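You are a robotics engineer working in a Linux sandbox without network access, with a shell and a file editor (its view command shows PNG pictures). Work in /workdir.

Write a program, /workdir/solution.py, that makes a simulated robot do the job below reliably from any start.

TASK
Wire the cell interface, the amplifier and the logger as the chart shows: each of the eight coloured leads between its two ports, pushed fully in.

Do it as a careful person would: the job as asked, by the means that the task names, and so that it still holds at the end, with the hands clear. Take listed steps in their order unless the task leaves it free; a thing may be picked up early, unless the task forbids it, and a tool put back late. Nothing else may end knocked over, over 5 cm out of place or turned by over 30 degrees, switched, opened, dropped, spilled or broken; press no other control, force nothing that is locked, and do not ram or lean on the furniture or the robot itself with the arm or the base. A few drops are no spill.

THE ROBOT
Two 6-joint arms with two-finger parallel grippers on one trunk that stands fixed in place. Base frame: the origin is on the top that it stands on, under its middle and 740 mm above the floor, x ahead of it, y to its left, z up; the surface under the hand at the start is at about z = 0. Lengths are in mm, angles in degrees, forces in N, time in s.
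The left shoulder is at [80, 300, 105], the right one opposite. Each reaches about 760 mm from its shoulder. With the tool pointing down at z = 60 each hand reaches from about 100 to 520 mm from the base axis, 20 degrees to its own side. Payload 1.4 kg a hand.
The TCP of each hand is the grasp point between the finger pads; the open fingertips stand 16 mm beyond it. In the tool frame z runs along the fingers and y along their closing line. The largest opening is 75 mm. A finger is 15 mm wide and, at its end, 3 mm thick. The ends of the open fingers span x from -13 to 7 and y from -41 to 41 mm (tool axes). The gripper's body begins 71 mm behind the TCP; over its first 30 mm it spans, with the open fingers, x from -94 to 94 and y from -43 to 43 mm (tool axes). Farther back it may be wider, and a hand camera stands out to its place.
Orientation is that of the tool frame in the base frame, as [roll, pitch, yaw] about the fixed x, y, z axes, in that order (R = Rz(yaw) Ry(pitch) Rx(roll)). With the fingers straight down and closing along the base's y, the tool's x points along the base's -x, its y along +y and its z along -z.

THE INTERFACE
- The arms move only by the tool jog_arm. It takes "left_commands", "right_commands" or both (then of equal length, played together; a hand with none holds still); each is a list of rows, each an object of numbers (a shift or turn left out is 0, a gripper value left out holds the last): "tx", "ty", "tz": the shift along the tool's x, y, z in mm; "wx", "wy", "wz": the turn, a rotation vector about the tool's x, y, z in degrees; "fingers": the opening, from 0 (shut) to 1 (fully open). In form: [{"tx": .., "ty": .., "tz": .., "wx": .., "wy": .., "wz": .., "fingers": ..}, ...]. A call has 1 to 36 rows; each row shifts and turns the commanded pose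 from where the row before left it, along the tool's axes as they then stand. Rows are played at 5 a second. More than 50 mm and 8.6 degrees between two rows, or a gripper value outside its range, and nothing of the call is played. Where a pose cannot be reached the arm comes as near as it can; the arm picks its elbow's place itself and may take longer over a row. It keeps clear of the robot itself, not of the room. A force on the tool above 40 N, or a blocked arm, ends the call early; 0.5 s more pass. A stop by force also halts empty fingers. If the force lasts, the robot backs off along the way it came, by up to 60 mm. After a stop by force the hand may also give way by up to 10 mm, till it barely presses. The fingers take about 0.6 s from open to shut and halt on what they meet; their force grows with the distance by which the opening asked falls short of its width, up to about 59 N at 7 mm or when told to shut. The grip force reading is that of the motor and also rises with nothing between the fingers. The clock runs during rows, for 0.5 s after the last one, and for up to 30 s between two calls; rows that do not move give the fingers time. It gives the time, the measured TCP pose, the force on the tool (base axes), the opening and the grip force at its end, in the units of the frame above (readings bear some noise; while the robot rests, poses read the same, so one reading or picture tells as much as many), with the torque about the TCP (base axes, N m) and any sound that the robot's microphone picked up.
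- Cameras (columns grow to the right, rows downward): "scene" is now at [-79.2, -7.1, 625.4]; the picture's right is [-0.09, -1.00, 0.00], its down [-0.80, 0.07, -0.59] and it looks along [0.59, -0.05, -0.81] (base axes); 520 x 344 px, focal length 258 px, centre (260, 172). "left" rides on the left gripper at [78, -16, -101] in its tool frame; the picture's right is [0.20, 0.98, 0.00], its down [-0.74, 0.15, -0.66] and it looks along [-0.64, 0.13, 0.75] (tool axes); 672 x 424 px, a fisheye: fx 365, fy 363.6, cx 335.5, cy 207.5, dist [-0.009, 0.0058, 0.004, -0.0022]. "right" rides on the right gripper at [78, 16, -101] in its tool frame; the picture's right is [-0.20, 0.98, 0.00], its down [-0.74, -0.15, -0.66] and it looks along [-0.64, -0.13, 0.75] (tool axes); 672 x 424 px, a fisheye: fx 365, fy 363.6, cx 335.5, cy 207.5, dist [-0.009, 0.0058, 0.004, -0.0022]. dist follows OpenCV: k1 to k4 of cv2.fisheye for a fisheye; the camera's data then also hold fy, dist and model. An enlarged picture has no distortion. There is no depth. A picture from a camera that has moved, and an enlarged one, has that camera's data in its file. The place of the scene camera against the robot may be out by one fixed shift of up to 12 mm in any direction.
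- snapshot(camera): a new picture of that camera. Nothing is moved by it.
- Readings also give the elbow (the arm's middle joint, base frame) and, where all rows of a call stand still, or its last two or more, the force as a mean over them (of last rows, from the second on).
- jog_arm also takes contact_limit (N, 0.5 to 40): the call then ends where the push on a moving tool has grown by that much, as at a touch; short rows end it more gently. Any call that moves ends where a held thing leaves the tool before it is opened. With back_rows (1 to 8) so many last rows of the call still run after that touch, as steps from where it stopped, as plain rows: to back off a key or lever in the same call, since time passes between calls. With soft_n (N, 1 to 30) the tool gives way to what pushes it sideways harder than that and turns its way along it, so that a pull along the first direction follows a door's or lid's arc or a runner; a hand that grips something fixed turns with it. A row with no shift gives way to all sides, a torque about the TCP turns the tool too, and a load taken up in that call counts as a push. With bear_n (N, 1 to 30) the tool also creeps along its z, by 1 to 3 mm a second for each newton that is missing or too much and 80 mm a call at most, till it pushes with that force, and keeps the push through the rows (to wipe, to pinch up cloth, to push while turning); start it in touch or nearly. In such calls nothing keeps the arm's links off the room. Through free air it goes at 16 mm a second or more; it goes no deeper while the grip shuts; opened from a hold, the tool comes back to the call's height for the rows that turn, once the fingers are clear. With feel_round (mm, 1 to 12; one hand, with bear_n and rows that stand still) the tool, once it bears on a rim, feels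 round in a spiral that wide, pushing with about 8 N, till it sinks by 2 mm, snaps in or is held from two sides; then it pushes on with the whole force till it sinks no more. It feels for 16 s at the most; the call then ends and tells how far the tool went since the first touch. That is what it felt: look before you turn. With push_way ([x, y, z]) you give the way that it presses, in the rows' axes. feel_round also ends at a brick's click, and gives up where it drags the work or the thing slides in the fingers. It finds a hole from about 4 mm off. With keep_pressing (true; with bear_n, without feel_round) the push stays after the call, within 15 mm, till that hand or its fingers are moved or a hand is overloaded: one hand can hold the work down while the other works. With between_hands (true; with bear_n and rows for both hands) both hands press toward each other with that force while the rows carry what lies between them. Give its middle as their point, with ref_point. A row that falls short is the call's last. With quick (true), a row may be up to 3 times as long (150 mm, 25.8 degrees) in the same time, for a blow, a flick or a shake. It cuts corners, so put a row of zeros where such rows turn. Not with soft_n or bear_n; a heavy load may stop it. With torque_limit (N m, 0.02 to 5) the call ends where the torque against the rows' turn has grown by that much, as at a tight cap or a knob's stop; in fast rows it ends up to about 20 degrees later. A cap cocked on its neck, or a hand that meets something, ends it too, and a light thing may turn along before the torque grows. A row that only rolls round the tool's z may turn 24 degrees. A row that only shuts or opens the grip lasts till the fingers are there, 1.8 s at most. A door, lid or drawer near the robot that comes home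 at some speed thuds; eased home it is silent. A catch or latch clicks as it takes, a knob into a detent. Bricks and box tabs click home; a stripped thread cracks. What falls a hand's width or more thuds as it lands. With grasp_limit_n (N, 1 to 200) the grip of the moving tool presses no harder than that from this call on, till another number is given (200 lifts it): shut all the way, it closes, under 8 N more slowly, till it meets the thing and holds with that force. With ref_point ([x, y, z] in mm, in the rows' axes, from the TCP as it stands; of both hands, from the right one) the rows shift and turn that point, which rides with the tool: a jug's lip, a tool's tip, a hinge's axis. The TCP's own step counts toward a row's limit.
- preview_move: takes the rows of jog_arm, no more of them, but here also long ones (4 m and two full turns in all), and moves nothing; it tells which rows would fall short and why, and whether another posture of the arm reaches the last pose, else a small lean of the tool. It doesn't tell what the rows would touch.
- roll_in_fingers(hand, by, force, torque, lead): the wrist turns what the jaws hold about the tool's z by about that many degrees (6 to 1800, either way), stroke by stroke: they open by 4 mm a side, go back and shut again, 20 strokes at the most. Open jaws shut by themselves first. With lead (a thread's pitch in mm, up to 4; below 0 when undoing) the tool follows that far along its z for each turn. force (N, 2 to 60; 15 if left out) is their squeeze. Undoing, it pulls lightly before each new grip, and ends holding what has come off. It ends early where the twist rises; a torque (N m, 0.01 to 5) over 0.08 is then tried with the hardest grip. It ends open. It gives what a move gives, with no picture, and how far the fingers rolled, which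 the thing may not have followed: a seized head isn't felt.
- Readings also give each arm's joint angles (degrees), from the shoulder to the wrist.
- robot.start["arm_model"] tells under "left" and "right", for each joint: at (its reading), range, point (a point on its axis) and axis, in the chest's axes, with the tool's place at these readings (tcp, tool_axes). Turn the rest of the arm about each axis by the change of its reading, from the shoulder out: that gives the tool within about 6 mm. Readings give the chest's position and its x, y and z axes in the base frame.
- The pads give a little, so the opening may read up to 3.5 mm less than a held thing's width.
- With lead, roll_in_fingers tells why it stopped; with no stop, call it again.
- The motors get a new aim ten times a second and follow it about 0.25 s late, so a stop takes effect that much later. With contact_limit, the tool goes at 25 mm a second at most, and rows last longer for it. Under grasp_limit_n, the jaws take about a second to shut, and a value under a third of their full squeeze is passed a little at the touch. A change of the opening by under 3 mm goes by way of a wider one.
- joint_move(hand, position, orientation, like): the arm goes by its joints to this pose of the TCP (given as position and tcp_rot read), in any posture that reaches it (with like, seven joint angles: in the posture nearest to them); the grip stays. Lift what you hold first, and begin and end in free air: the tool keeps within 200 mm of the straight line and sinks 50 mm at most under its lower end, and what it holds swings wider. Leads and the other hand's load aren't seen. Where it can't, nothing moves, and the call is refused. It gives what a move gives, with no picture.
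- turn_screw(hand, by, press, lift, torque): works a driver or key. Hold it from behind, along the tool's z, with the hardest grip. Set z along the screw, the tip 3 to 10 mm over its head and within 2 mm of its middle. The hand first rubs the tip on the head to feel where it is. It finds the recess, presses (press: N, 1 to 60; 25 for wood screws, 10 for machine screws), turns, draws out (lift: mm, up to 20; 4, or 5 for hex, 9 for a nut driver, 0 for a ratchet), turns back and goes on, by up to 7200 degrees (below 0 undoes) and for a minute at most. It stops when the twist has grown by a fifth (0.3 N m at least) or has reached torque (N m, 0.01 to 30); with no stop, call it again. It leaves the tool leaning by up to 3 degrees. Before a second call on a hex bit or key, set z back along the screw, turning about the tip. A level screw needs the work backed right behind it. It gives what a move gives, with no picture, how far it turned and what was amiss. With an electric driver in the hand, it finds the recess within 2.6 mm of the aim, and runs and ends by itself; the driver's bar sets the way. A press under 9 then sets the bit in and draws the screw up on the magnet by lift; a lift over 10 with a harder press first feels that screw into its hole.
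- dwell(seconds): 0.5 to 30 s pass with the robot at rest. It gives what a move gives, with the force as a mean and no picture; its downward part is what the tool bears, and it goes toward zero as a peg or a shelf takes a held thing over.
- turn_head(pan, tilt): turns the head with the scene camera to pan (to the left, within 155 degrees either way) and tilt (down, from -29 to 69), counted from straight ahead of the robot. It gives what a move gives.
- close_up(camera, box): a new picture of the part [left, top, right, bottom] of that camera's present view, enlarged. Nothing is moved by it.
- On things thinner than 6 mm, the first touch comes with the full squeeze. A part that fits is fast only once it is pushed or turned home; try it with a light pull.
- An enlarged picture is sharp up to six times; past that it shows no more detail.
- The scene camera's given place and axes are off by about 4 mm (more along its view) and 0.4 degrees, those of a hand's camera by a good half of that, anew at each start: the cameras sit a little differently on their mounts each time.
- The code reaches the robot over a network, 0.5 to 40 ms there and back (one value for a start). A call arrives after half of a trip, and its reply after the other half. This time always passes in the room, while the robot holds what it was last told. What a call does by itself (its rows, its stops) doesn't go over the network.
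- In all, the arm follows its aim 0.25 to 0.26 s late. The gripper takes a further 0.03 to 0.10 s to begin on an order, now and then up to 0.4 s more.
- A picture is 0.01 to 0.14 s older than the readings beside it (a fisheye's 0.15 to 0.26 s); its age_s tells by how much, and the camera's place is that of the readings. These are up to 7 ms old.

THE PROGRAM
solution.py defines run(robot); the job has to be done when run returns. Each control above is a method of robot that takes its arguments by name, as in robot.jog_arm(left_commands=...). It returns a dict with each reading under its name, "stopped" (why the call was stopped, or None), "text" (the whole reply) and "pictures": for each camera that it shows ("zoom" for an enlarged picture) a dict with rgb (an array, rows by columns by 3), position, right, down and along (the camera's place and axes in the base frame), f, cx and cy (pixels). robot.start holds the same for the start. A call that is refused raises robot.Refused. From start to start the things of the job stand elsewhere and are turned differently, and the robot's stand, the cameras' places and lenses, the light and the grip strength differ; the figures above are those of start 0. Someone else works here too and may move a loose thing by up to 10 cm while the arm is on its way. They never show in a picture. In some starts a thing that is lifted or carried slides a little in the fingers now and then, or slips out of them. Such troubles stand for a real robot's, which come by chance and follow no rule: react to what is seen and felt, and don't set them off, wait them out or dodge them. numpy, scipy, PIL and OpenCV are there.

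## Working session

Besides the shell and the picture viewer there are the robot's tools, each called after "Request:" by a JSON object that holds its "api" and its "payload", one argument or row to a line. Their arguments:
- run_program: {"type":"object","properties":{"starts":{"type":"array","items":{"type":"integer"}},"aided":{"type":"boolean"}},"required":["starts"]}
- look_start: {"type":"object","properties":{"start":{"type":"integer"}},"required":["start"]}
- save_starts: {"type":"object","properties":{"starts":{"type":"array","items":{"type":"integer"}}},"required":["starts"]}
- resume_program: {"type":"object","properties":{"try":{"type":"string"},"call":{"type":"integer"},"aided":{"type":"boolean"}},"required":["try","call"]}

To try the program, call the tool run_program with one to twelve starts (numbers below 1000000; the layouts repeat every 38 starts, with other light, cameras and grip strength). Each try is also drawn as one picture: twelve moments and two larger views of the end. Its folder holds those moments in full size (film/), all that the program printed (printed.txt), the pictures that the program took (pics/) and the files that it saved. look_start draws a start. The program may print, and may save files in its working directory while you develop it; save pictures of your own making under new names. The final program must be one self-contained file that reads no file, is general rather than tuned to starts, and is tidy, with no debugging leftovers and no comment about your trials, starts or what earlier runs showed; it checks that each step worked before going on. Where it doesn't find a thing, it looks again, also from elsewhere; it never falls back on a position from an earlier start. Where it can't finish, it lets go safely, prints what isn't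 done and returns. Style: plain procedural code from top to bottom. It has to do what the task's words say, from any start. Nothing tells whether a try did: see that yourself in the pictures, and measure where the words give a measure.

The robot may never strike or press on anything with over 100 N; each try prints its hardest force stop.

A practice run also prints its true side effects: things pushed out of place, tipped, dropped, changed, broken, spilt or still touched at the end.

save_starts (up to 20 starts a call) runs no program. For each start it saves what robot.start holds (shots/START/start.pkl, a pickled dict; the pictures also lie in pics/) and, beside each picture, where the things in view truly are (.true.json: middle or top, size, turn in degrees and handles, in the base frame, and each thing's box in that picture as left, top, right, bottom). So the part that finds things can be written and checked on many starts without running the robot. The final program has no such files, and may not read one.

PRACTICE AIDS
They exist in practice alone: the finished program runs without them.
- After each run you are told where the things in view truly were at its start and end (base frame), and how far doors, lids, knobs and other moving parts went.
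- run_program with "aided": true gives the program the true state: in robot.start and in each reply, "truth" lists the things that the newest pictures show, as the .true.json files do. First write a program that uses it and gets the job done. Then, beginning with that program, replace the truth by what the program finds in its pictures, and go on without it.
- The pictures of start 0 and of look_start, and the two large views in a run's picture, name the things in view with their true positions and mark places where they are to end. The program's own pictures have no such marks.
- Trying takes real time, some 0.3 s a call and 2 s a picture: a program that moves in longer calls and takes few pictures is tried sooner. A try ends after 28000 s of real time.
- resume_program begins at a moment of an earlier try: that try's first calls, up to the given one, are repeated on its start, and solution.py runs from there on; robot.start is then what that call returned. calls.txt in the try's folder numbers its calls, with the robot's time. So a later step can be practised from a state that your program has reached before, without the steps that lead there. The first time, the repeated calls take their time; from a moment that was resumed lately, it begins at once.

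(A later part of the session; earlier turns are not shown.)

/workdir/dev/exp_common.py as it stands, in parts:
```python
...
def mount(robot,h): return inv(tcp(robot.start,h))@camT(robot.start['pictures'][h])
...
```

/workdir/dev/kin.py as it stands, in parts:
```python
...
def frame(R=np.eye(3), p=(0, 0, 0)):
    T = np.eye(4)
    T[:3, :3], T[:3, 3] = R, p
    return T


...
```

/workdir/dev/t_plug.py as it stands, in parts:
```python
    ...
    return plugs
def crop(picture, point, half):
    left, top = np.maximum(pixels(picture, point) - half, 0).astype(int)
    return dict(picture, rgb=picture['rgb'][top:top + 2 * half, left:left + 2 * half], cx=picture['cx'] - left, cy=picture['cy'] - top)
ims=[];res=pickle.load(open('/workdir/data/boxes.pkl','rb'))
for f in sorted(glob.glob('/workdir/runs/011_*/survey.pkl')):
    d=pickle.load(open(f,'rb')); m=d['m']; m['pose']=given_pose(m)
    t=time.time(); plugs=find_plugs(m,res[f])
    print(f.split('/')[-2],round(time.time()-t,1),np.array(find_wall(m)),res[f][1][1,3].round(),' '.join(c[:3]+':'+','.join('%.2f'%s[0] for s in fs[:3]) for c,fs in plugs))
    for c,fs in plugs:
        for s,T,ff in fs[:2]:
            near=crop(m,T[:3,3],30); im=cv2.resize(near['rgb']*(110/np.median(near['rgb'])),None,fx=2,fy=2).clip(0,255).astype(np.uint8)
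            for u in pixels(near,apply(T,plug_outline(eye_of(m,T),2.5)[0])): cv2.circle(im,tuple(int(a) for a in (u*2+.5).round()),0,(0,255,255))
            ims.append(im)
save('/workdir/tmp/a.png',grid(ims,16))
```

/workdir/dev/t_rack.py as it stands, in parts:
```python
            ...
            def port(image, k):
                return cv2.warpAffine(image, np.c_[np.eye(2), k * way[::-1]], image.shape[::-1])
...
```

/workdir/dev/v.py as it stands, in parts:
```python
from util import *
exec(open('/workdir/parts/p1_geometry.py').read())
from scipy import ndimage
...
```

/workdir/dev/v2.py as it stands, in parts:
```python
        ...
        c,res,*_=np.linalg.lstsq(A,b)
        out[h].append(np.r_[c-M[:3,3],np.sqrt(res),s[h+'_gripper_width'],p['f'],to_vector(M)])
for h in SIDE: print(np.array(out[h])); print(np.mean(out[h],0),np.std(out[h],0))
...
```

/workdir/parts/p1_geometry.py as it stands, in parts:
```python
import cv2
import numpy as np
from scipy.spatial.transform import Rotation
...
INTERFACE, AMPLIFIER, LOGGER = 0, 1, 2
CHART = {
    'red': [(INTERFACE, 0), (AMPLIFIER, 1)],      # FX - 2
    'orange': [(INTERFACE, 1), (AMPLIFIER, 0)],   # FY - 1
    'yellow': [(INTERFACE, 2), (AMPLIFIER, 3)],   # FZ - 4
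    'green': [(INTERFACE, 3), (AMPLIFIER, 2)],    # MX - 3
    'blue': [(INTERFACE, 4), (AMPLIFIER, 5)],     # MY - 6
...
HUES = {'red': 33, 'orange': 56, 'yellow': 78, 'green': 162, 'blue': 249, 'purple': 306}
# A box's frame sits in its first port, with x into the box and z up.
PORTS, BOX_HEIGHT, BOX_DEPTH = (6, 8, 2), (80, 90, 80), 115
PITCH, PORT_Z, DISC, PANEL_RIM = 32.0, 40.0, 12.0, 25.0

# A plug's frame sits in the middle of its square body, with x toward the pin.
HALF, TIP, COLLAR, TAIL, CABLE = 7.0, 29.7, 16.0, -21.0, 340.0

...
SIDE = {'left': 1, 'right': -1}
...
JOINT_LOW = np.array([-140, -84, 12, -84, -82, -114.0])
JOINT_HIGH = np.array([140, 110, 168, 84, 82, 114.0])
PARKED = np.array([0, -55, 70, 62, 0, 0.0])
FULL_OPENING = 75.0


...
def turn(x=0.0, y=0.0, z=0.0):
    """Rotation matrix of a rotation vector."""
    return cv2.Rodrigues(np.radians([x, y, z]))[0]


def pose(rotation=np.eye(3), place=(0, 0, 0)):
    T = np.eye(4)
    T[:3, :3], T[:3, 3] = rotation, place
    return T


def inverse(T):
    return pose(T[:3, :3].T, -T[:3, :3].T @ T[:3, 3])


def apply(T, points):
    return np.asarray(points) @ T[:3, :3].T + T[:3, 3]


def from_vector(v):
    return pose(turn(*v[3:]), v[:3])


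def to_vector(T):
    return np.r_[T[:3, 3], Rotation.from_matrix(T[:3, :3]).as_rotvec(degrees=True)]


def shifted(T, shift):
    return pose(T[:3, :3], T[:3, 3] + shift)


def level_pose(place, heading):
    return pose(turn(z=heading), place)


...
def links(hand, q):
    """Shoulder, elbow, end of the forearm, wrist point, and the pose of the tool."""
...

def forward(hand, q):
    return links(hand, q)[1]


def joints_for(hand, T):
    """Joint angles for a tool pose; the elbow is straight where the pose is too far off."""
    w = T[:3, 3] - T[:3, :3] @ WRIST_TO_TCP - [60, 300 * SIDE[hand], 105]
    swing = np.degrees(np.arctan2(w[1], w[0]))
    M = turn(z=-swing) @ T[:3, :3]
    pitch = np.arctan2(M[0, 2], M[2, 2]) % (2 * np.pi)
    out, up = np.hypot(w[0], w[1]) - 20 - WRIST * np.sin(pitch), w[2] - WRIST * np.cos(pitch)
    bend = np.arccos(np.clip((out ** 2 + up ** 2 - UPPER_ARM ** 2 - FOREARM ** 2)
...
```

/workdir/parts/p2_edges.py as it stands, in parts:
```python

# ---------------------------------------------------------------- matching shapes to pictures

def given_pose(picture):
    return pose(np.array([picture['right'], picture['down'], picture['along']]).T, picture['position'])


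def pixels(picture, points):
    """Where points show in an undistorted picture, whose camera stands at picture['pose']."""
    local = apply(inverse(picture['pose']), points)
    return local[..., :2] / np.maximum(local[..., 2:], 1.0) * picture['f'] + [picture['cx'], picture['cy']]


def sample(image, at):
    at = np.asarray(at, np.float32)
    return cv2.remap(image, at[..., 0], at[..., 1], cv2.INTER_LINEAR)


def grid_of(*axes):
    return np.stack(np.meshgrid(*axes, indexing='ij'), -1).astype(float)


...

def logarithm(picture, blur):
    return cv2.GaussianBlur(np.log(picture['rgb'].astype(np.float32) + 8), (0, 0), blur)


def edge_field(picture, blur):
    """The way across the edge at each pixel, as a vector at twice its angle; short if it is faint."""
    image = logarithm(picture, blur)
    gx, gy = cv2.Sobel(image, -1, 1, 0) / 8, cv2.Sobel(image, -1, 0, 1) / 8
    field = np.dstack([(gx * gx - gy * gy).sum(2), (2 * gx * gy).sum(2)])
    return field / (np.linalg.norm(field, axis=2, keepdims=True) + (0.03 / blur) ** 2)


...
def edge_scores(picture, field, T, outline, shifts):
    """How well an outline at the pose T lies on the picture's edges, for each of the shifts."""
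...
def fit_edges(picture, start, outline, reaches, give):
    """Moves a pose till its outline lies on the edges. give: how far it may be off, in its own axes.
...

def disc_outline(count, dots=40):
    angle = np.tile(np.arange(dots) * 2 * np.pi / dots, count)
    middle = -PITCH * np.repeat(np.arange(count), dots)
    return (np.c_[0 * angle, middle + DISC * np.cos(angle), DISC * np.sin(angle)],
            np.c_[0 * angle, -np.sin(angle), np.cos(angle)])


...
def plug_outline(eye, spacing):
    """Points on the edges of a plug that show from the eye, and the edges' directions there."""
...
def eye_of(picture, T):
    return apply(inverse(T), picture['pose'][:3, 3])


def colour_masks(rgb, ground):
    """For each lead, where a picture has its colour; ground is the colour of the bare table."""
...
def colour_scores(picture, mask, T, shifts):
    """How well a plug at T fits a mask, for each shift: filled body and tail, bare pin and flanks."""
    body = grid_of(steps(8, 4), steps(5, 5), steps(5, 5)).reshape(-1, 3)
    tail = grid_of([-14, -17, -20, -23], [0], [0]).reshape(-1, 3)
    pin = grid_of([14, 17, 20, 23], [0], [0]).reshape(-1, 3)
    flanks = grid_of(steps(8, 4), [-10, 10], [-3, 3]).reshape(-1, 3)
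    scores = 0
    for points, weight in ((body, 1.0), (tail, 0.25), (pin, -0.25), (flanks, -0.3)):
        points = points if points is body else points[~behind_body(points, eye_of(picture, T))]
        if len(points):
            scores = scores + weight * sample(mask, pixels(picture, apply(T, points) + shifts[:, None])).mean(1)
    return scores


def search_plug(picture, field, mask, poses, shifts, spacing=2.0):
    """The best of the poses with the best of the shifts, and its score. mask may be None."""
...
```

```bash
cd /workdir && python - <<'E'
s=open('parts/p1_geometry.py').read()
s=s.replace("import cv2\n","from collections import Counter\nfrom types import SimpleNamespace\n\nimport cv2\n")
s=s.replace("PORTS, BOX_HEIGHT, BOX_DEPTH = (6, 8, 2), (80, 90, 80), 115","PORTS, BOX_HEIGHT, BOX_DEPTH = (6, 8, 2), (84, 94, 84), 125")
s=s.replace("PITCH, PORT_Z, DISC, PANEL_RIM = 32.0, 40.0, 12.0, 25.0","PITCH, PORT_Z, DISC, PANEL_RIM = 32.0, 41.0, 12.05, 25.0")
s=s.replace("HALF, TIP, COLLAR, TAIL, CABLE = 7.0, 29.7, 16.0, -21.0, 340.0","HALF, TIP, COLLAR, TAIL, CABLE = 7.0, 29.7, 16.0, -21.0, 335.0")
s=s.replace("""FULL_OPENING = 75.0
""","""STIFFNESS = np.array([80, 80, 80, 40, 20, 20.0]) * 1000   # N mm a radian
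FULL_OPENING = 75.0
LEAN = 42   # with this lean the fingers clear a panel and the camera clears the table


class Trouble(Exception):
    \"\"\"A step did not work; the hand withdraws and the scene is looked at anew.\"\"\"
""")
s=s.replace('''def forward(hand, q):
    return links(hand, q)[1]
''','''def forward(hand, q):
    return links(hand, q)[1]


def jacobian(hand, q, point):
    """How a point of the tool moves with each joint, in mm a radian."""
    points, T = links(hand, q)
    across = turn(z=q[0])[:, 1]
    axes = np.array([[0, 0, 1], across, across, across, T[:3, :3] @ turn(z=-q[5])[:, 0], T[:3, 2]])
    return np.cross(axes, apply(T, point) - np.array([[60, 300 * SIDE[hand], 0], *points, points[3]])).T
''')
s+='''

def read_pose(reply, hand):
    return pose(Rotation.from_euler('xyz', reply[hand + '_tcp_rot'], degrees=True).as_matrix(),
                reply[hand + '_position'])


def grid_of(*axes):
    return np.stack(np.meshgrid(*axes, indexing='ij'), -1).astype(float)


def points_of(*axes):
    return grid_of(*axes).reshape(-1, len(axes))


def steps(reach, step):
    return np.arange(-round(reach / step), round(reach / step) + 1) * step


def box_span(box):
    """The lowest and the highest corner of a box, in its frame."""
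    return np.array([[0, -PANEL_RIM - PITCH * (PORTS[box] - 1), -PORT_Z],
                     [BOX_DEPTH, PANEL_RIM, BOX_HEIGHT[box] - PORT_Z]])
'''
open('parts/p1_geometry.py','w').write(s)
s=open('parts/p2_edges.py').read()
a=s.index('def grid_of'); b=s.index('def logarithm')
s=s[:a]+'''def crop(picture, point, half):
    left, top = np.maximum(pixels(picture, point) - half, 0).astype(int)
    return dict(picture, rgb=picture['rgb'][top:top + 2 * half, left:left + 2 * half],
                cx=picture['cx'] - left, cy=picture['cy'] - top)


def silhouettes(picture, solids):
    """1 where the picture shows one of the convex solids, each given by its corners."""
    mask = np.zeros(picture['rgb'].shape[:2], np.uint8)
    for corners in solids:
        cv2.fillConvexPoly(mask, cv2.convexHull(pixels(picture, corners).clip(-9999, 9999).astype(np.int32)), 1)
    return mask


'''+s[b:]
s=s.replace('''def disc_outline(count, dots=40):
    angle = np.tile(np.arange(dots) * 2 * np.pi / dots, count)
    middle = -PITCH * np.repeat(np.arange(count), dots)
''','''def disc_outline(places, dots=40):
    """Points on the rims of the discs at these places in a row, and the rims' directions there."""
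    angle = np.tile(np.arange(dots) * 2 * np.pi / dots, len(places))
    middle = -PITCH * np.repeat(places, dots)
''')
s=s.replace("grid_of(steps(8, 4), steps(5, 5), steps(5, 5)).reshape(-1, 3)","points_of(steps(8, 4), steps(5, 5), steps(5, 5))")
s=s.replace("grid_of([-14, -17, -20, -23], [0], [0]).reshape(-1, 3)","points_of([-14, -17, -20, -23], [0], [0])")
s=s.replace("grid_of([14, 17, 20, 23], [0], [0]).reshape(-1, 3)","points_of([14, 17, 20, 23], [0], [0])")
s=s.replace("grid_of(steps(8, 4), [-10, 10], [-3, 3]).reshape(-1, 3)","points_of(steps(8, 4), [-10, 10], [-3, 3])")
open('parts/p2_edges.py','w').write(s)
E
cat > parts/p3_belief.py <<'E'


# ---------------------------------------------------------------- calibration

# One Kalman filter holds, for each arm, the offsets of its joints, their sag under the hand's weight and
# the error of its camera's mount; then the error of the scene camera; then x, y and heading of each box.
ARM_AT, MOUNT_AT, BOXES_AT = {'left': 0, 'right': 18}, {'left': 12, 'right': 30, 'scene': 36}, 42
ARM_DOUBT = [1.5, 2, 2, 2, 2, 2.5] + [1] * 6 + [0.7, 0.7, 1, 0.25, 0.25, 0.25]
FIRST_DOUBT = ARM_DOUBT * 2 + [7, 7, 8, 0.5, 0.5, 0.5] + [30, 30, 8] * 3


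def joint_errors(belief, hand, q):
    offsets, sags = belief[ARM_AT[hand]:ARM_AT[hand] + 12].reshape(2, 6)
    return offsets + sags * jacobian(hand, q, [-30, 0, -110])[2] / 300


def true_pose(belief, hand, read):
    q = joints_for(hand, read)
    return forward(hand, q + joint_errors(belief, hand, q))


def reading_for(belief, hand, T):
    """What the arm reads when its tool truly is at T."""
    q = joints_for(hand, T)
    return forward(hand, q - joint_errors(belief, hand, q - joint_errors(belief, hand, q)))


def where(job, hand):
    return true_pose(job.belief, hand, read_pose(job.reply, hand))


def camera_pose(job, belief, picture):
    camera = picture['camera']
    error = from_vector(belief[MOUNT_AT[camera]:MOUNT_AT[camera] + 6])
    if camera == 'scene':
        return given_pose(picture) @ error
    return true_pose(belief, camera, picture['read']) @ job.mount[camera] @ error


def port_pose(belief, port):
    x, y, heading = belief[BOXES_AT + 3 * port[0]:][:3]
    return level_pose([x, y, PORT_Z], heading) @ pose(place=[0, -PITCH * port[1], 0])


def seat_pose(job, port):
    """The pose of a plug that is fully in."""
    return port_pose(job.belief, port) @ pose(place=[-COLLAR, 0, 0])


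def learn(job, picture, port, seen, information):
    """Corrects the belief by the pose at which a picture showed a port."""
    measured = inverse(picture['pose']) @ seen

    def miss(belief):
        return to_vector(inverse(measured) @ inverse(camera_pose(job, belief, picture)) @ port_pose(belief, port))

    belief, at = job.belief, MOUNT_AT[picture['camera']]
    for _ in range(2):
        missed = miss(belief)
        slopes = np.array([miss(belief + nudge) - missed for nudge in 0.01 * np.eye(len(belief))]).T / 0.01
        play = slopes[:, at:at + 6] * ([0.6, 0.6, 0.6, 0.3, 0.3, 0.3] if picture['camera'] in SIDE else 0.03)
        noise = (2 * np.linalg.inv(information + 1e-3 * np.eye(6)) + play @ play.T
                 + np.diag([0.5, 0.2, 0.5, 0.3, 1.0, 0.4]) ** 2)
        gain = job.doubt @ slopes.T @ np.linalg.inv(slopes @ job.doubt @ slopes.T + noise)
        belief = job.belief - gain @ (missed - slopes @ (belief - job.belief))
    job.belief, job.doubt = belief, job.doubt - gain @ slopes @ job.doubt


# ---------------------------------------------------------------- the view from the head

TABLE = grid_of(np.arange(0, 560), np.arange(-780, 781), [HALF])[:, :, 0]


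def scene_view(job, region, focus=900):
    """One sharp picture of a region (a list of points), pieced together from enlargements."""
    whole = dict(job.robot.snapshot(camera='scene')['pictures']['scene'], camera='scene')
    whole['pose'] = camera_pose(job, job.belief, whole)
    size, zoom = np.array(whole['rgb'].shape[1::-1]), focus / whole['f']
    at, last = pixels(whole, region) * zoom, np.floor(size * zoom - size)
    low = np.clip(at.min(0), 0, last).astype(int)
    high = np.clip(at.max(0) - size, low, last).astype(int)
    view = dict(whole, rgb=np.zeros((*(high - low + size)[::-1], 3), np.uint8), f=focus,
                cx=whole['cx'] * zoom - low[0], cy=whole['cy'] * zoom - low[1])
    for corner in points_of(*[np.linspace(a, b, int(np.ceil((b - a) / (n - 6))) + 1)
                              for a, b, n in zip(low, high, size)]):
        tile = job.robot.close_up(camera='scene', box=(np.r_[corner, corner + size] / zoom).tolist())
        tile = tile['pictures']['zoom']
        scale = focus / tile['f']
        place = np.array([[scale, 0, view['cx'] - scale * tile['cx']], [0, scale, view['cy'] - scale * tile['cy']]])
        cv2.warpAffine(tile['rgb'], place, view['rgb'].shape[1::-1], view['rgb'], cv2.INTER_LINEAR,
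                       cv2.BORDER_TRANSPARENT)
    return view


def table_view(job):
    sides = (-750, 750) if job.wall is None else (job.wall, job.wall + 1200)
    return scene_view(job, [[x, y, z] for x, z in ((25, 0), (500, 90)) for y in sides])


def find_boxes(view):
    """The poses of the three boxes, by the rows of discs on their panels; None if one is missing."""
    step, field = 1.5, edge_field(view, 1.2)
    spots = grid_of(np.arange(280, 540, step), np.arange(-540, 580, step), [PORT_Z])[:, :, 0]
    discs = {}
    for heading in range(-30, 31, 15):
        T, outline = level_pose((0, 0, 0), heading), disc_outline([0], 20)
        score = np.hstack([edge_scores(view, field, T, outline, strip.reshape(-1, 3)).reshape(strip.shape[:2])
                           for strip in np.array_split(spots, 24, axis=1)])
        discs[heading] = cv2.GaussianBlur(cv2.dilate(score, np.ones((3, 3))), (0, 0), 0.8)
    light = sum(sample(logarithm(view, 1.5).mean(2), pixels(view, spots + [0, y, 0])) for y in (-7, 7)) / 2

    def at_port(image, heading, place):
        way = turn(z=heading)[1::-1, 1] * PITCH / step
        return cv2.warpAffine(image, np.c_[np.eye(2), place * way], image.shape[::-1])

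    boxes = {}
    for box in (AMPLIFIER, INTERFACE, LOGGER):
        allowed, best = 1, 0.7
        if box != AMPLIFIER:
            beside = apply(inverse(boxes[AMPLIFIER]), spots)
            gap = beside[..., 1] - 5 * PITCH if box == INTERFACE else -beside[..., 1] - 7 * PITCH
            allowed = (gap > 35) & (gap < 160) & (abs(beside[..., 0]) < 120)
        for heading in range(-36, 37):
            score = np.mean([at_port(discs[round(heading / 15) * 15], heading, k) for k in range(PORTS[box])], 0)
            if box == AMPLIFIER:   # its last two discs are white and black
                score += 0.15 * np.clip(at_port(light, heading, 6) - at_port(light, heading, 7), 0, 1)
            score *= allowed
            if score.max() > best:
                best, boxes[box] = score.max(), level_pose(spots.reshape(-1, 3)[score.argmax()], heading)
        if box not in boxes:
            return None
    return boxes


def find_wall(view):
    """The y of the line where the table meets the wall on the right."""
    strip = TABLE[200:, :420] * [1, 1, 0]
    at = pixels(view, strip)
    slope = abs(cv2.Sobel(sample(logarithm(view, 1.0).mean(2), at), -1, 1, 0))
    return strip[0, np.median(slope * (at[..., 0] < view['rgb'].shape[1] - 5), axis=0).argmax(), 1]


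def hidden_table(job, view):
    """Where the boxes or the plugs in them hide the table, and where the robot's black and white parts do."""
    rack = [apply(port_pose(job.belief, (box, 0)), points_of(*box_span(box).T)) for box in range(3)]
    rack += [apply(seat_pose(job, port), points_of([-14, 16], [-8, 8], [-8, 8])) for port in job.seated]
    robot = [points_of([-50, 50], [-50, 50], [0, 40])]
    for side in SIDE.values():
        robot.append(points_of([20, 97], [195 * side, 350 * side], [0, 5]))
        robot.append(points_of([-20, 118], [258 * side, 342 * side], [0, 140]))
    at = pixels(view, TABLE)
    outside = (TABLE[..., 1] < job.wall + 8) | (TABLE[..., 1] > job.wall + 1180)
    return (sample(1 - silhouettes(view, rack), at) == 0) | outside, sample(silhouettes(view, robot), at) > 0


def find_plugs(job, view):
    """The loose plugs of the unfinished leads, and for each lead where the view has it on the table."""
    above = sample(view['rgb'], pixels(view, TABLE))
    ground, (rack, robot) = cv2.medianBlur(above, 51), hidden_table(job, view)
    leads = {colour: (mask & ~rack & (~robot | (colour in HUES))).astype(np.float32)
             for colour, mask in colour_masks(above, ground).items()}
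    shifts, plugs = points_of(steps(6, 1.5), steps(6, 1.5), [0]), []
    for colour, ports in CHART.items():
        missing = sum(port not in job.seated for port in ports)
        filled, found = cv2.GaussianBlur(leads[colour], (0, 0), 5), []
        while missing and filled.max() > 0.48 and len(found) < 10:
            spot = np.unravel_index(filled.argmax(), filled.shape)
            cv2.circle(filled, spot[::-1], 19, 0, -1)
            near = crop(view, TABLE[spot], 60)
            field, mask = edge_field(near, 1.0), colour_masks(near['rgb'], ground[spot])[colour].astype(np.float32)
            T = search_plug(near, field, mask, [level_pose(TABLE[spot], h) for h in range(0, 360, 12)], shifts)[1]
            found.append(search_plug(near, field, mask, [T @ pose(turn(z=h)) for h in steps(9, 3)], shifts / 3, 1.0))
        kept = []
        for score, T in sorted(found, key=lambda pair: -pair[0]):
            if score > 1.15 and all(np.linalg.norm(T[:3, 3] - other.pose[:3, 3]) > 15 for other in kept):
                kept.append(SimpleNamespace(colour=colour, pose=T, score=score))
        plugs += kept[:missing]
    return plugs, leads


def on_table(image, points):
    """The values of a map of the table at some points."""
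    return sample(image, (np.asarray(points) - TABLE[0, 0])[None, :, 1::-1])[0]


# ---------------------------------------------------------------- the view from a hand

FINGER = np.array([(7, 16, 3), (-5, 16, 3), (7, -12, 7), (-31, -12, 7), (7, -56, 25), (-52, -34, 16)])  # x, z, thick


def hand_view(job, hand, point, half):
    """An enlarged picture from a hand's camera, round a point given in the tool's frame."""
    whole = job.robot.start['pictures'][hand]
    way = apply(inverse(job.mount[hand]), point)
    aside = np.hypot(way[0], way[1]) + 1e-9
    middle = way[:2] / aside * np.arctan2(aside, way[2]) * whole['f'] + [whole['cx'], whole['cy']]
    middle = np.clip(middle, half, np.array(whole['rgb'].shape[1::-1]) - half)
    picture = job.robot.close_up(camera=hand, box=np.r_[middle - half, middle + half].tolist())['pictures']['zoom']
    picture = dict(picture, camera=hand, read=given_pose(picture) @ inverse(job.given_mount[hand]))
    return dict(picture, pose=camera_pose(job, job.belief, picture), tool=true_pose(job.belief, hand, picture['read']))


def measure_mount(job, hand):
    """Finds where a hand's camera truly sits, by the tips of the open fingers against the wall."""
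    tips = np.array([[7, 39.2, 16], [7, -39.2, 16]])
    picture = dict(hand_view(job, hand, tips.mean(0), 150), pose=job.mount[hand])
    grey, sums, targets = cv2.GaussianBlur(picture['rgb'].mean(2), (0, 0), 1), 0, 0
    for tip, (u, v) in zip(tips, pixels(picture, tips).astype(int)):
        left, top = max(u - 60, 0), max(v - 60, 0)
        window = grey[top:v + 60, left:u + 60]
        dark = window < (np.median(window[:10]) + np.percentile(window, 2)) / 2
        row = np.argmax(dark.sum(1) >= 4)
        if row == 0:
            return
        column = np.nonzero(dark[row:row + 4])[1].mean()
        ray = job.mount[hand][:3, :3] @ [left + column - picture['cx'], top + row - picture['cy'], picture['f']]
        across = np.eye(3) - np.outer(ray, ray) / (ray @ ray)
        sums, targets = sums + across, targets + across @ tip
    place = np.linalg.solve(sums, targets)
    if np.linalg.norm(place - job.mount[hand][:3, 3]) < 12:
        job.mount[hand] = pose(job.mount[hand][:3, :3], place)


def unhidden(job, picture, T, outline, plugs=()):
    """The part of an outline at the pose T that neither the fingers nor these plugs hide."""
    half = job.reply[picture['camera'] + '_gripper_width'] / 2
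    solids = [apply(picture['tool'], [(x, side * (half + y), z) for x, z, thick in FINGER for y in (0, thick)])
              for side in (1, -1)]
    solids += [apply(plug, points_of([-12, 15], [-7.5, 7.5], [-7.5, 7.5])) for plug in plugs]
    shown = sample(1 - silhouettes(picture, solids), pixels(picture, apply(T, outline[0]))[None])[0] > 0
    return outline[0][shown], outline[1][shown]


def sight_port(job, picture, port, expected, reach, plugs=()):
    """The pose of a port in a hand's picture, and the information on it. reach: how far off it may be."""
    plugs = [*plugs, *(expected @ inverse(port_pose(job.belief, port)) @ seat_pose(job, other)
                       for other in job.seated)]
    places = np.arange(PORTS[port[0]]) - port[1]
    outline = unhidden(job, picture, expected, disc_outline(places, 16 if reach > 15 else 40), plugs)
    if len(outline[0]) < 12:
        raise Trouble('the panel is hidden')
    step = 1.5 if reach > 15 else 0.5
    scale = picture['f'] / np.linalg.norm(eye_of(picture, expected))
    field = edge_field(picture, 0.7 * step * scale)
    shifts = points_of([0], steps(reach, step), steps(reach, step)) @ expected[:3, :3].T
    toward = -eye_of(picture, expected) / np.linalg.norm(eye_of(picture, expected))
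    best = -1
    for depth, roll in points_of(steps(reach / 2, 3 * reach / 8 + 2), steps(reach / 6, 2)):
        T = expected @ pose(turn(*(roll * toward)), depth * toward)
        scores = edge_scores(picture, field, T, outline, shifts)
        if scores.max() > best:
            best, found = scores.max(), shifted(T, shifts[scores.argmax()])
    outline = unhidden(job, picture, found, disc_outline(places, 60), plugs)
    loose = reach / 10 + 0.7
    found, information, share = fit_edges(picture, found, outline, (6, 4, 3, 2, 2), (5, 5, 5, loose, loose, loose))
    if share < 0.4:
        raise Trouble('the panel is not seen well')
    return found, information


def sight_lying_plug(job, picture, plug):
    """The pose of a plug on the table in a hand's picture."""
    around = apply(plug.pose, points_of(steps(30, 5), [-25, -20, -15, 15, 20, 25], [-HALF]))
    ground = np.median(sample(picture['rgb'], pixels(picture, around)[None])[0], axis=0)
    masks = colour_masks(picture['rgb'], ground)
    mask = masks[plug.colour] if plug.colour != 'white' else ~np.any([masks[c] for c in masks if c != 'white'], 0)
    mask = cv2.GaussianBlur(mask.astype(np.float32), (0, 0), 2)
    level = plug.pose[:3, :3].T
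    T = search_plug(picture, edge_field(picture, 4), mask, [plug.pose @ pose(turn(z=h)) for h in steps(21, 7)],
                    points_of(steps(16, 1.6), steps(12, 0.8), [0]) @ level)[1]
    toward = -eye_of(picture, T) / np.linalg.norm(eye_of(picture, T))
    poses = [T @ pose(turn(x=roll, z=h), depth * toward)
             for depth, roll, h in points_of(steps(6, 3), steps(4, 4), steps(4, 4))]
    score, T = search_plug(picture, edge_field(picture, 2), mask, poses,
                           points_of(steps(2, 0.5), steps(1, 0.33), [0]) @ level, 1.0)
    outline = unhidden(job, picture, T, plug_outline(eye_of(picture, T), 0.6))
    if score < 0.9 or len(outline[0]) < 40:
        raise Trouble('the plug is not where it was')
    T, _, share = fit_edges(picture, T, outline, (5, 4, 3, 2, 2), (3, 3, 2, 4, 3, 4))
    if share < 0.35:
        raise Trouble('the plug is not seen well')
    return T


def sight_held_plug(job, picture, grip, reach):
    """The pose of the held plug in the tool's frame. It may have slid or tipped between the pads by reach."""
    start = picture['tool'] @ grip
    toward = -eye_of(picture, start) / np.linalg.norm(eye_of(picture, start))
    poses = [start @ pose(turn(y=pitch), depth * toward)
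             for depth, pitch in points_of(steps(reach, 2), steps(2 * reach, 2))]
    shifts = points_of([0], steps(1.2, 0.3), steps(reach, 0.3)) @ start[:3, :3].T
    T = search_plug(picture, edge_field(picture, 2), None, poses, shifts, 1.0)[1]
    outline = unhidden(job, picture, T, plug_outline(eye_of(picture, T), 0.5))
    if len(outline[0]) < 40:
        raise Trouble('the plug is hidden in the fingers')
    T, _, share = fit_edges(picture, T, outline, (4, 3, 2, 2), (2, 1, 2, 0.7, 3, 0.4))
    if share < 0.35:
        raise Trouble('the plug is not seen well in the fingers')
    return inverse(picture['tool']) @ T
E
cat > parts/p4_motion.py <<'E'


# ---------------------------------------------------------------- moving

def hand_balls(hand, opening, grip):
    """Balls (x, y, z, radius) that fill the hand and the plug that it holds, in the tool's frame."""
    finger = [(5, 14, 2), (-4, 14, 2), (4, 2, 3), (-15, 2, 3), (3, -12, 4), (-12, -12, 4), (-27, -12, 4),
              (-1, -34, 8), (-22, -34, 8), (-44, -34, 8), (-5, -56, 12), (-30, -56, 12), (-56, -56, 12), (-82, -62, 12)]
    balls = [(x, side * (opening / 2 + r), z, r) for x, z, r in finger for side in (1, -1)]
    balls += points_of(np.linspace(-88, 1, 5), np.linspace(-37, 37, 4), [-77, -95], [7]).tolist()
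    balls += [(-44, 0, -125, 38), (-44, 0, -165, 42), (15, 0, -118, 10), (45, -8 * SIDE[hand], -112, 10),
              (78, -16 * SIDE[hand], -101, 18)]
    if grip is not None:
        balls += [(*apply(grip, [x, 0, 0]), r) for x, r in ((-15, 6), (-4, 9), (6, 9), (19, 3), (TIP - 2, 2))]
    return np.array(balls)


def obstacles(job):
    """All that an arm must keep off, as blocks: inverse poses, middles and half sizes. The bases come last."""
    blocks = [(port_pose(job.belief, (box, 0)), box_span(box)) for box in range(3)]
    blocks += [(port_pose(job.belief, port), [[-48, -8, -12], [0, 8, 8]]) for port in job.seated]
    behind = port_pose(job.belief, (AMPLIFIER, 0))[0, 3] + BOX_DEPTH
    spans = [[[behind, -2000, 0], [2000, 2000, 2000]], [[-2000, -2000, 0], [2000, job.wall + 10, 2000]],
             [[-40, -40, 0], [40, 40, 2000]], [[-140, -90, 540], [40, 90, 2000]]]
    spans += [[[5, 300 * side - 50, 0], [118, 300 * side + 50, 145]] for side in SIDE.values()]
    blocks += [(np.eye(4), span) for span in spans]
    spans = np.array([span for _, span in blocks], float)
    return np.array([inverse(T) for T, _ in blocks]), spans.mean(1), (spans[:, 1] - spans[:, 0]) / 2


def room(blocks, hand, q, balls):
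    """The least distance of the arm from the blocks, and the least height of its hand."""
    points, T = links(hand, q)
    upper = np.linspace(points[0], points[1], 5)[1:]
    centres = np.r_[upper, np.linspace(points[1], points[2], 6)[1:], points[3:], apply(T, balls[:, :3])]
    radii = np.r_[40, 40, 40, 50, np.full(6, 48), balls[:, 3]]
    local = np.einsum('bij,nj->bni', blocks[0][:, :3, :3], centres) + blocks[0][:, None, :3, 3]
    beyond = abs(local - blocks[1][:, None]) - blocks[2][:, None]
    distances = np.linalg.norm(np.maximum(beyond, 0), axis=2) + np.minimum(beyond.max(2), 0) - radii
    distances[-2:, :len(upper)] = np.inf
    return distances.min(), (centres[:, 2] - radii).min()


def reach_joints(job, hand, T):
    """The joint angles for a true pose; None if they are out of range."""
    q = joints_for(hand, T)
    read = q - joint_errors(job.belief, hand, q)
    return q if min(q[2], read[2]) > 24 and np.all((read > JOINT_LOW) & (read < JOINT_HIGH)) else None


def fits(job, blocks, hand, poses, balls, margin=3.0):
    for T in poses:
        q = reach_joints(job, hand, T)
        if q is None or room(blocks, hand, q, balls)[0] < margin:
            return False
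    return True


def row_count(A, B, pace):
    step = to_vector(inverse(A) @ B)
    return max(np.linalg.norm(step[:3]) / pace, np.linalg.norm(step[3:]) / 7.5)


def play(job, hand, aims, pace=45, opening=None, rest=1):
    """Commands the poses one after the other, along straight lines of at most pace mm a row."""
    poses = [job.aim[hand]]
    for aim in aims:
        last = poses[-1]
        count, step = int(row_count(last, aim, pace)) + 1, to_vector(inverse(last) @ aim)
        poses += [last @ from_vector(step * k / count) for k in range(1, count + 1)]
    poses += poses[-1:] * rest
    rows = [dict(zip(('tx', 'ty', 'tz', 'wx', 'wy', 'wz'), to_vector(inverse(A) @ B).tolist()))
            for A, B in zip(poses, poses[1:])]
    if opening is not None:
        rows[0]['fingers'] = opening / FULL_OPENING
    for first in range(0, len(rows), 36):
        job.reply = job.robot.jog_arm(**{hand + '_commands': rows[first:first + 36]})
        if job.reply['stopped']:
            job.aim[hand] = read_pose(job.reply, hand)
            raise Trouble(f"the {hand} arm was stopped: {job.reply['stopped']}")
    job.aim[hand] = poses[-1]


def nudge(job, hand, goal, pace=10, read=None):
    """A short, straight move by as much as the tool (as last read, or at read) is off the true pose goal."""
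    read = read_pose(job.reply, hand) if read is None else read
    play(job, hand, [job.aim[hand] @ inverse(read) @ reading_for(job.belief, hand, goal)], pace)


def set_fingers(job, hand, opening):
    play(job, hand, [], opening=opening, rest=3)
    return job.reply[hand + '_gripper_width']


def sweep(hand, stops, pace):
    """Joint angles from stop to stop, one set a row."""
    path = []
    for a, b in zip(stops, stops[1:]):
        probes = [forward(hand, q) for q in np.linspace(a, b, 6)]
        count = int(5.2 * max(row_count(A, B, pace) for A, B in zip(probes, probes[1:]))) + 1
        path += list(np.linspace(a, b, count + 1)[1:])
    return path


def detours(job, hand, start, goal):
    """Lists of stops between two postures, the plainest first."""
    yield []
    for lift in (30, 70, 120):
        raised = [reach_joints(job, hand, shifted(forward(hand, q), [-0.5 * lift, 0, lift])) for q in (start, goal)]
        raised = [q for q in raised if q is not None]
        yield from [[q] for q in raised] + [raised]
    chance = np.random.default_rng(0)
    for spread in np.linspace(0.1, 1, 200):
        yield [start + (goal - start) * share + spread * (chance.uniform(0, 0.5) * (PARKED - start)
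                                                          + chance.normal(0, 20, 6)) for share in (0.2, 0.8)]


def route(job, hand, start, goal, balls, pace, allowed=None):
    """Joint angles, one set a row, that lead clear of all things; None if there is no such way."""
    blocks = obstacles(job)
    least = np.min([(12, 25)] + [np.array(room(blocks, hand, q, balls)) - 1.5 for q in (start, goal)], axis=0)
    for stops in detours(job, hand, start, goal):
        if all(np.all((q > JOINT_LOW + 4) & (q < JOINT_HIGH - 4)) and q[2] > 24 for q in stops):
            path = sweep(hand, [start, *stops, goal], pace)
            if all(np.all(room(blocks, hand, q, balls) >= least) and (allowed is None or allowed(forward(hand, q)))
                   for q in path):
                return path
    return None


def travel(job, hand, goals, opening=None, anchor=None):
    """Takes the tool through true poses, clear of all things; a held plug stays within its lead of the anchor."""
    grip = job.grip[hand]
    balls = hand_balls(hand, max(job.reply[hand + '_gripper_width'], opening or 0), grip)
    stops = [joints_for(hand, T) for T in (where(job, hand), *goals)]

    def slack(T):
        return np.inf if anchor is None else CABLE - np.linalg.norm(apply(T @ grip, [TAIL, 0, 0]) - anchor)

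    tightest, path = min(0, slack(where(job, hand)) - 3), []
    for start, goal in zip(stops, stops[1:]):
        part = route(job, hand, start, goal, balls, 42 if grip is None else 24, lambda T: slack(T) >= tightest)
        if part is None:
            raise Trouble(f'the {hand} arm finds no free way')
        path += part
    play(job, hand, [reading_for(job.belief, hand, forward(hand, q)) for q in path], 48, opening, rest=2)
    if row_count(read_pose(job.reply, hand), job.aim[hand], 15) > 1:
        job.aim[hand] = read_pose(job.reply, hand)
        raise Trouble(f'the {hand} arm fell short')


def park(job, hand):
    travel(job, hand, [forward(hand, PARKED)])
E
```

```text
(no output)
```

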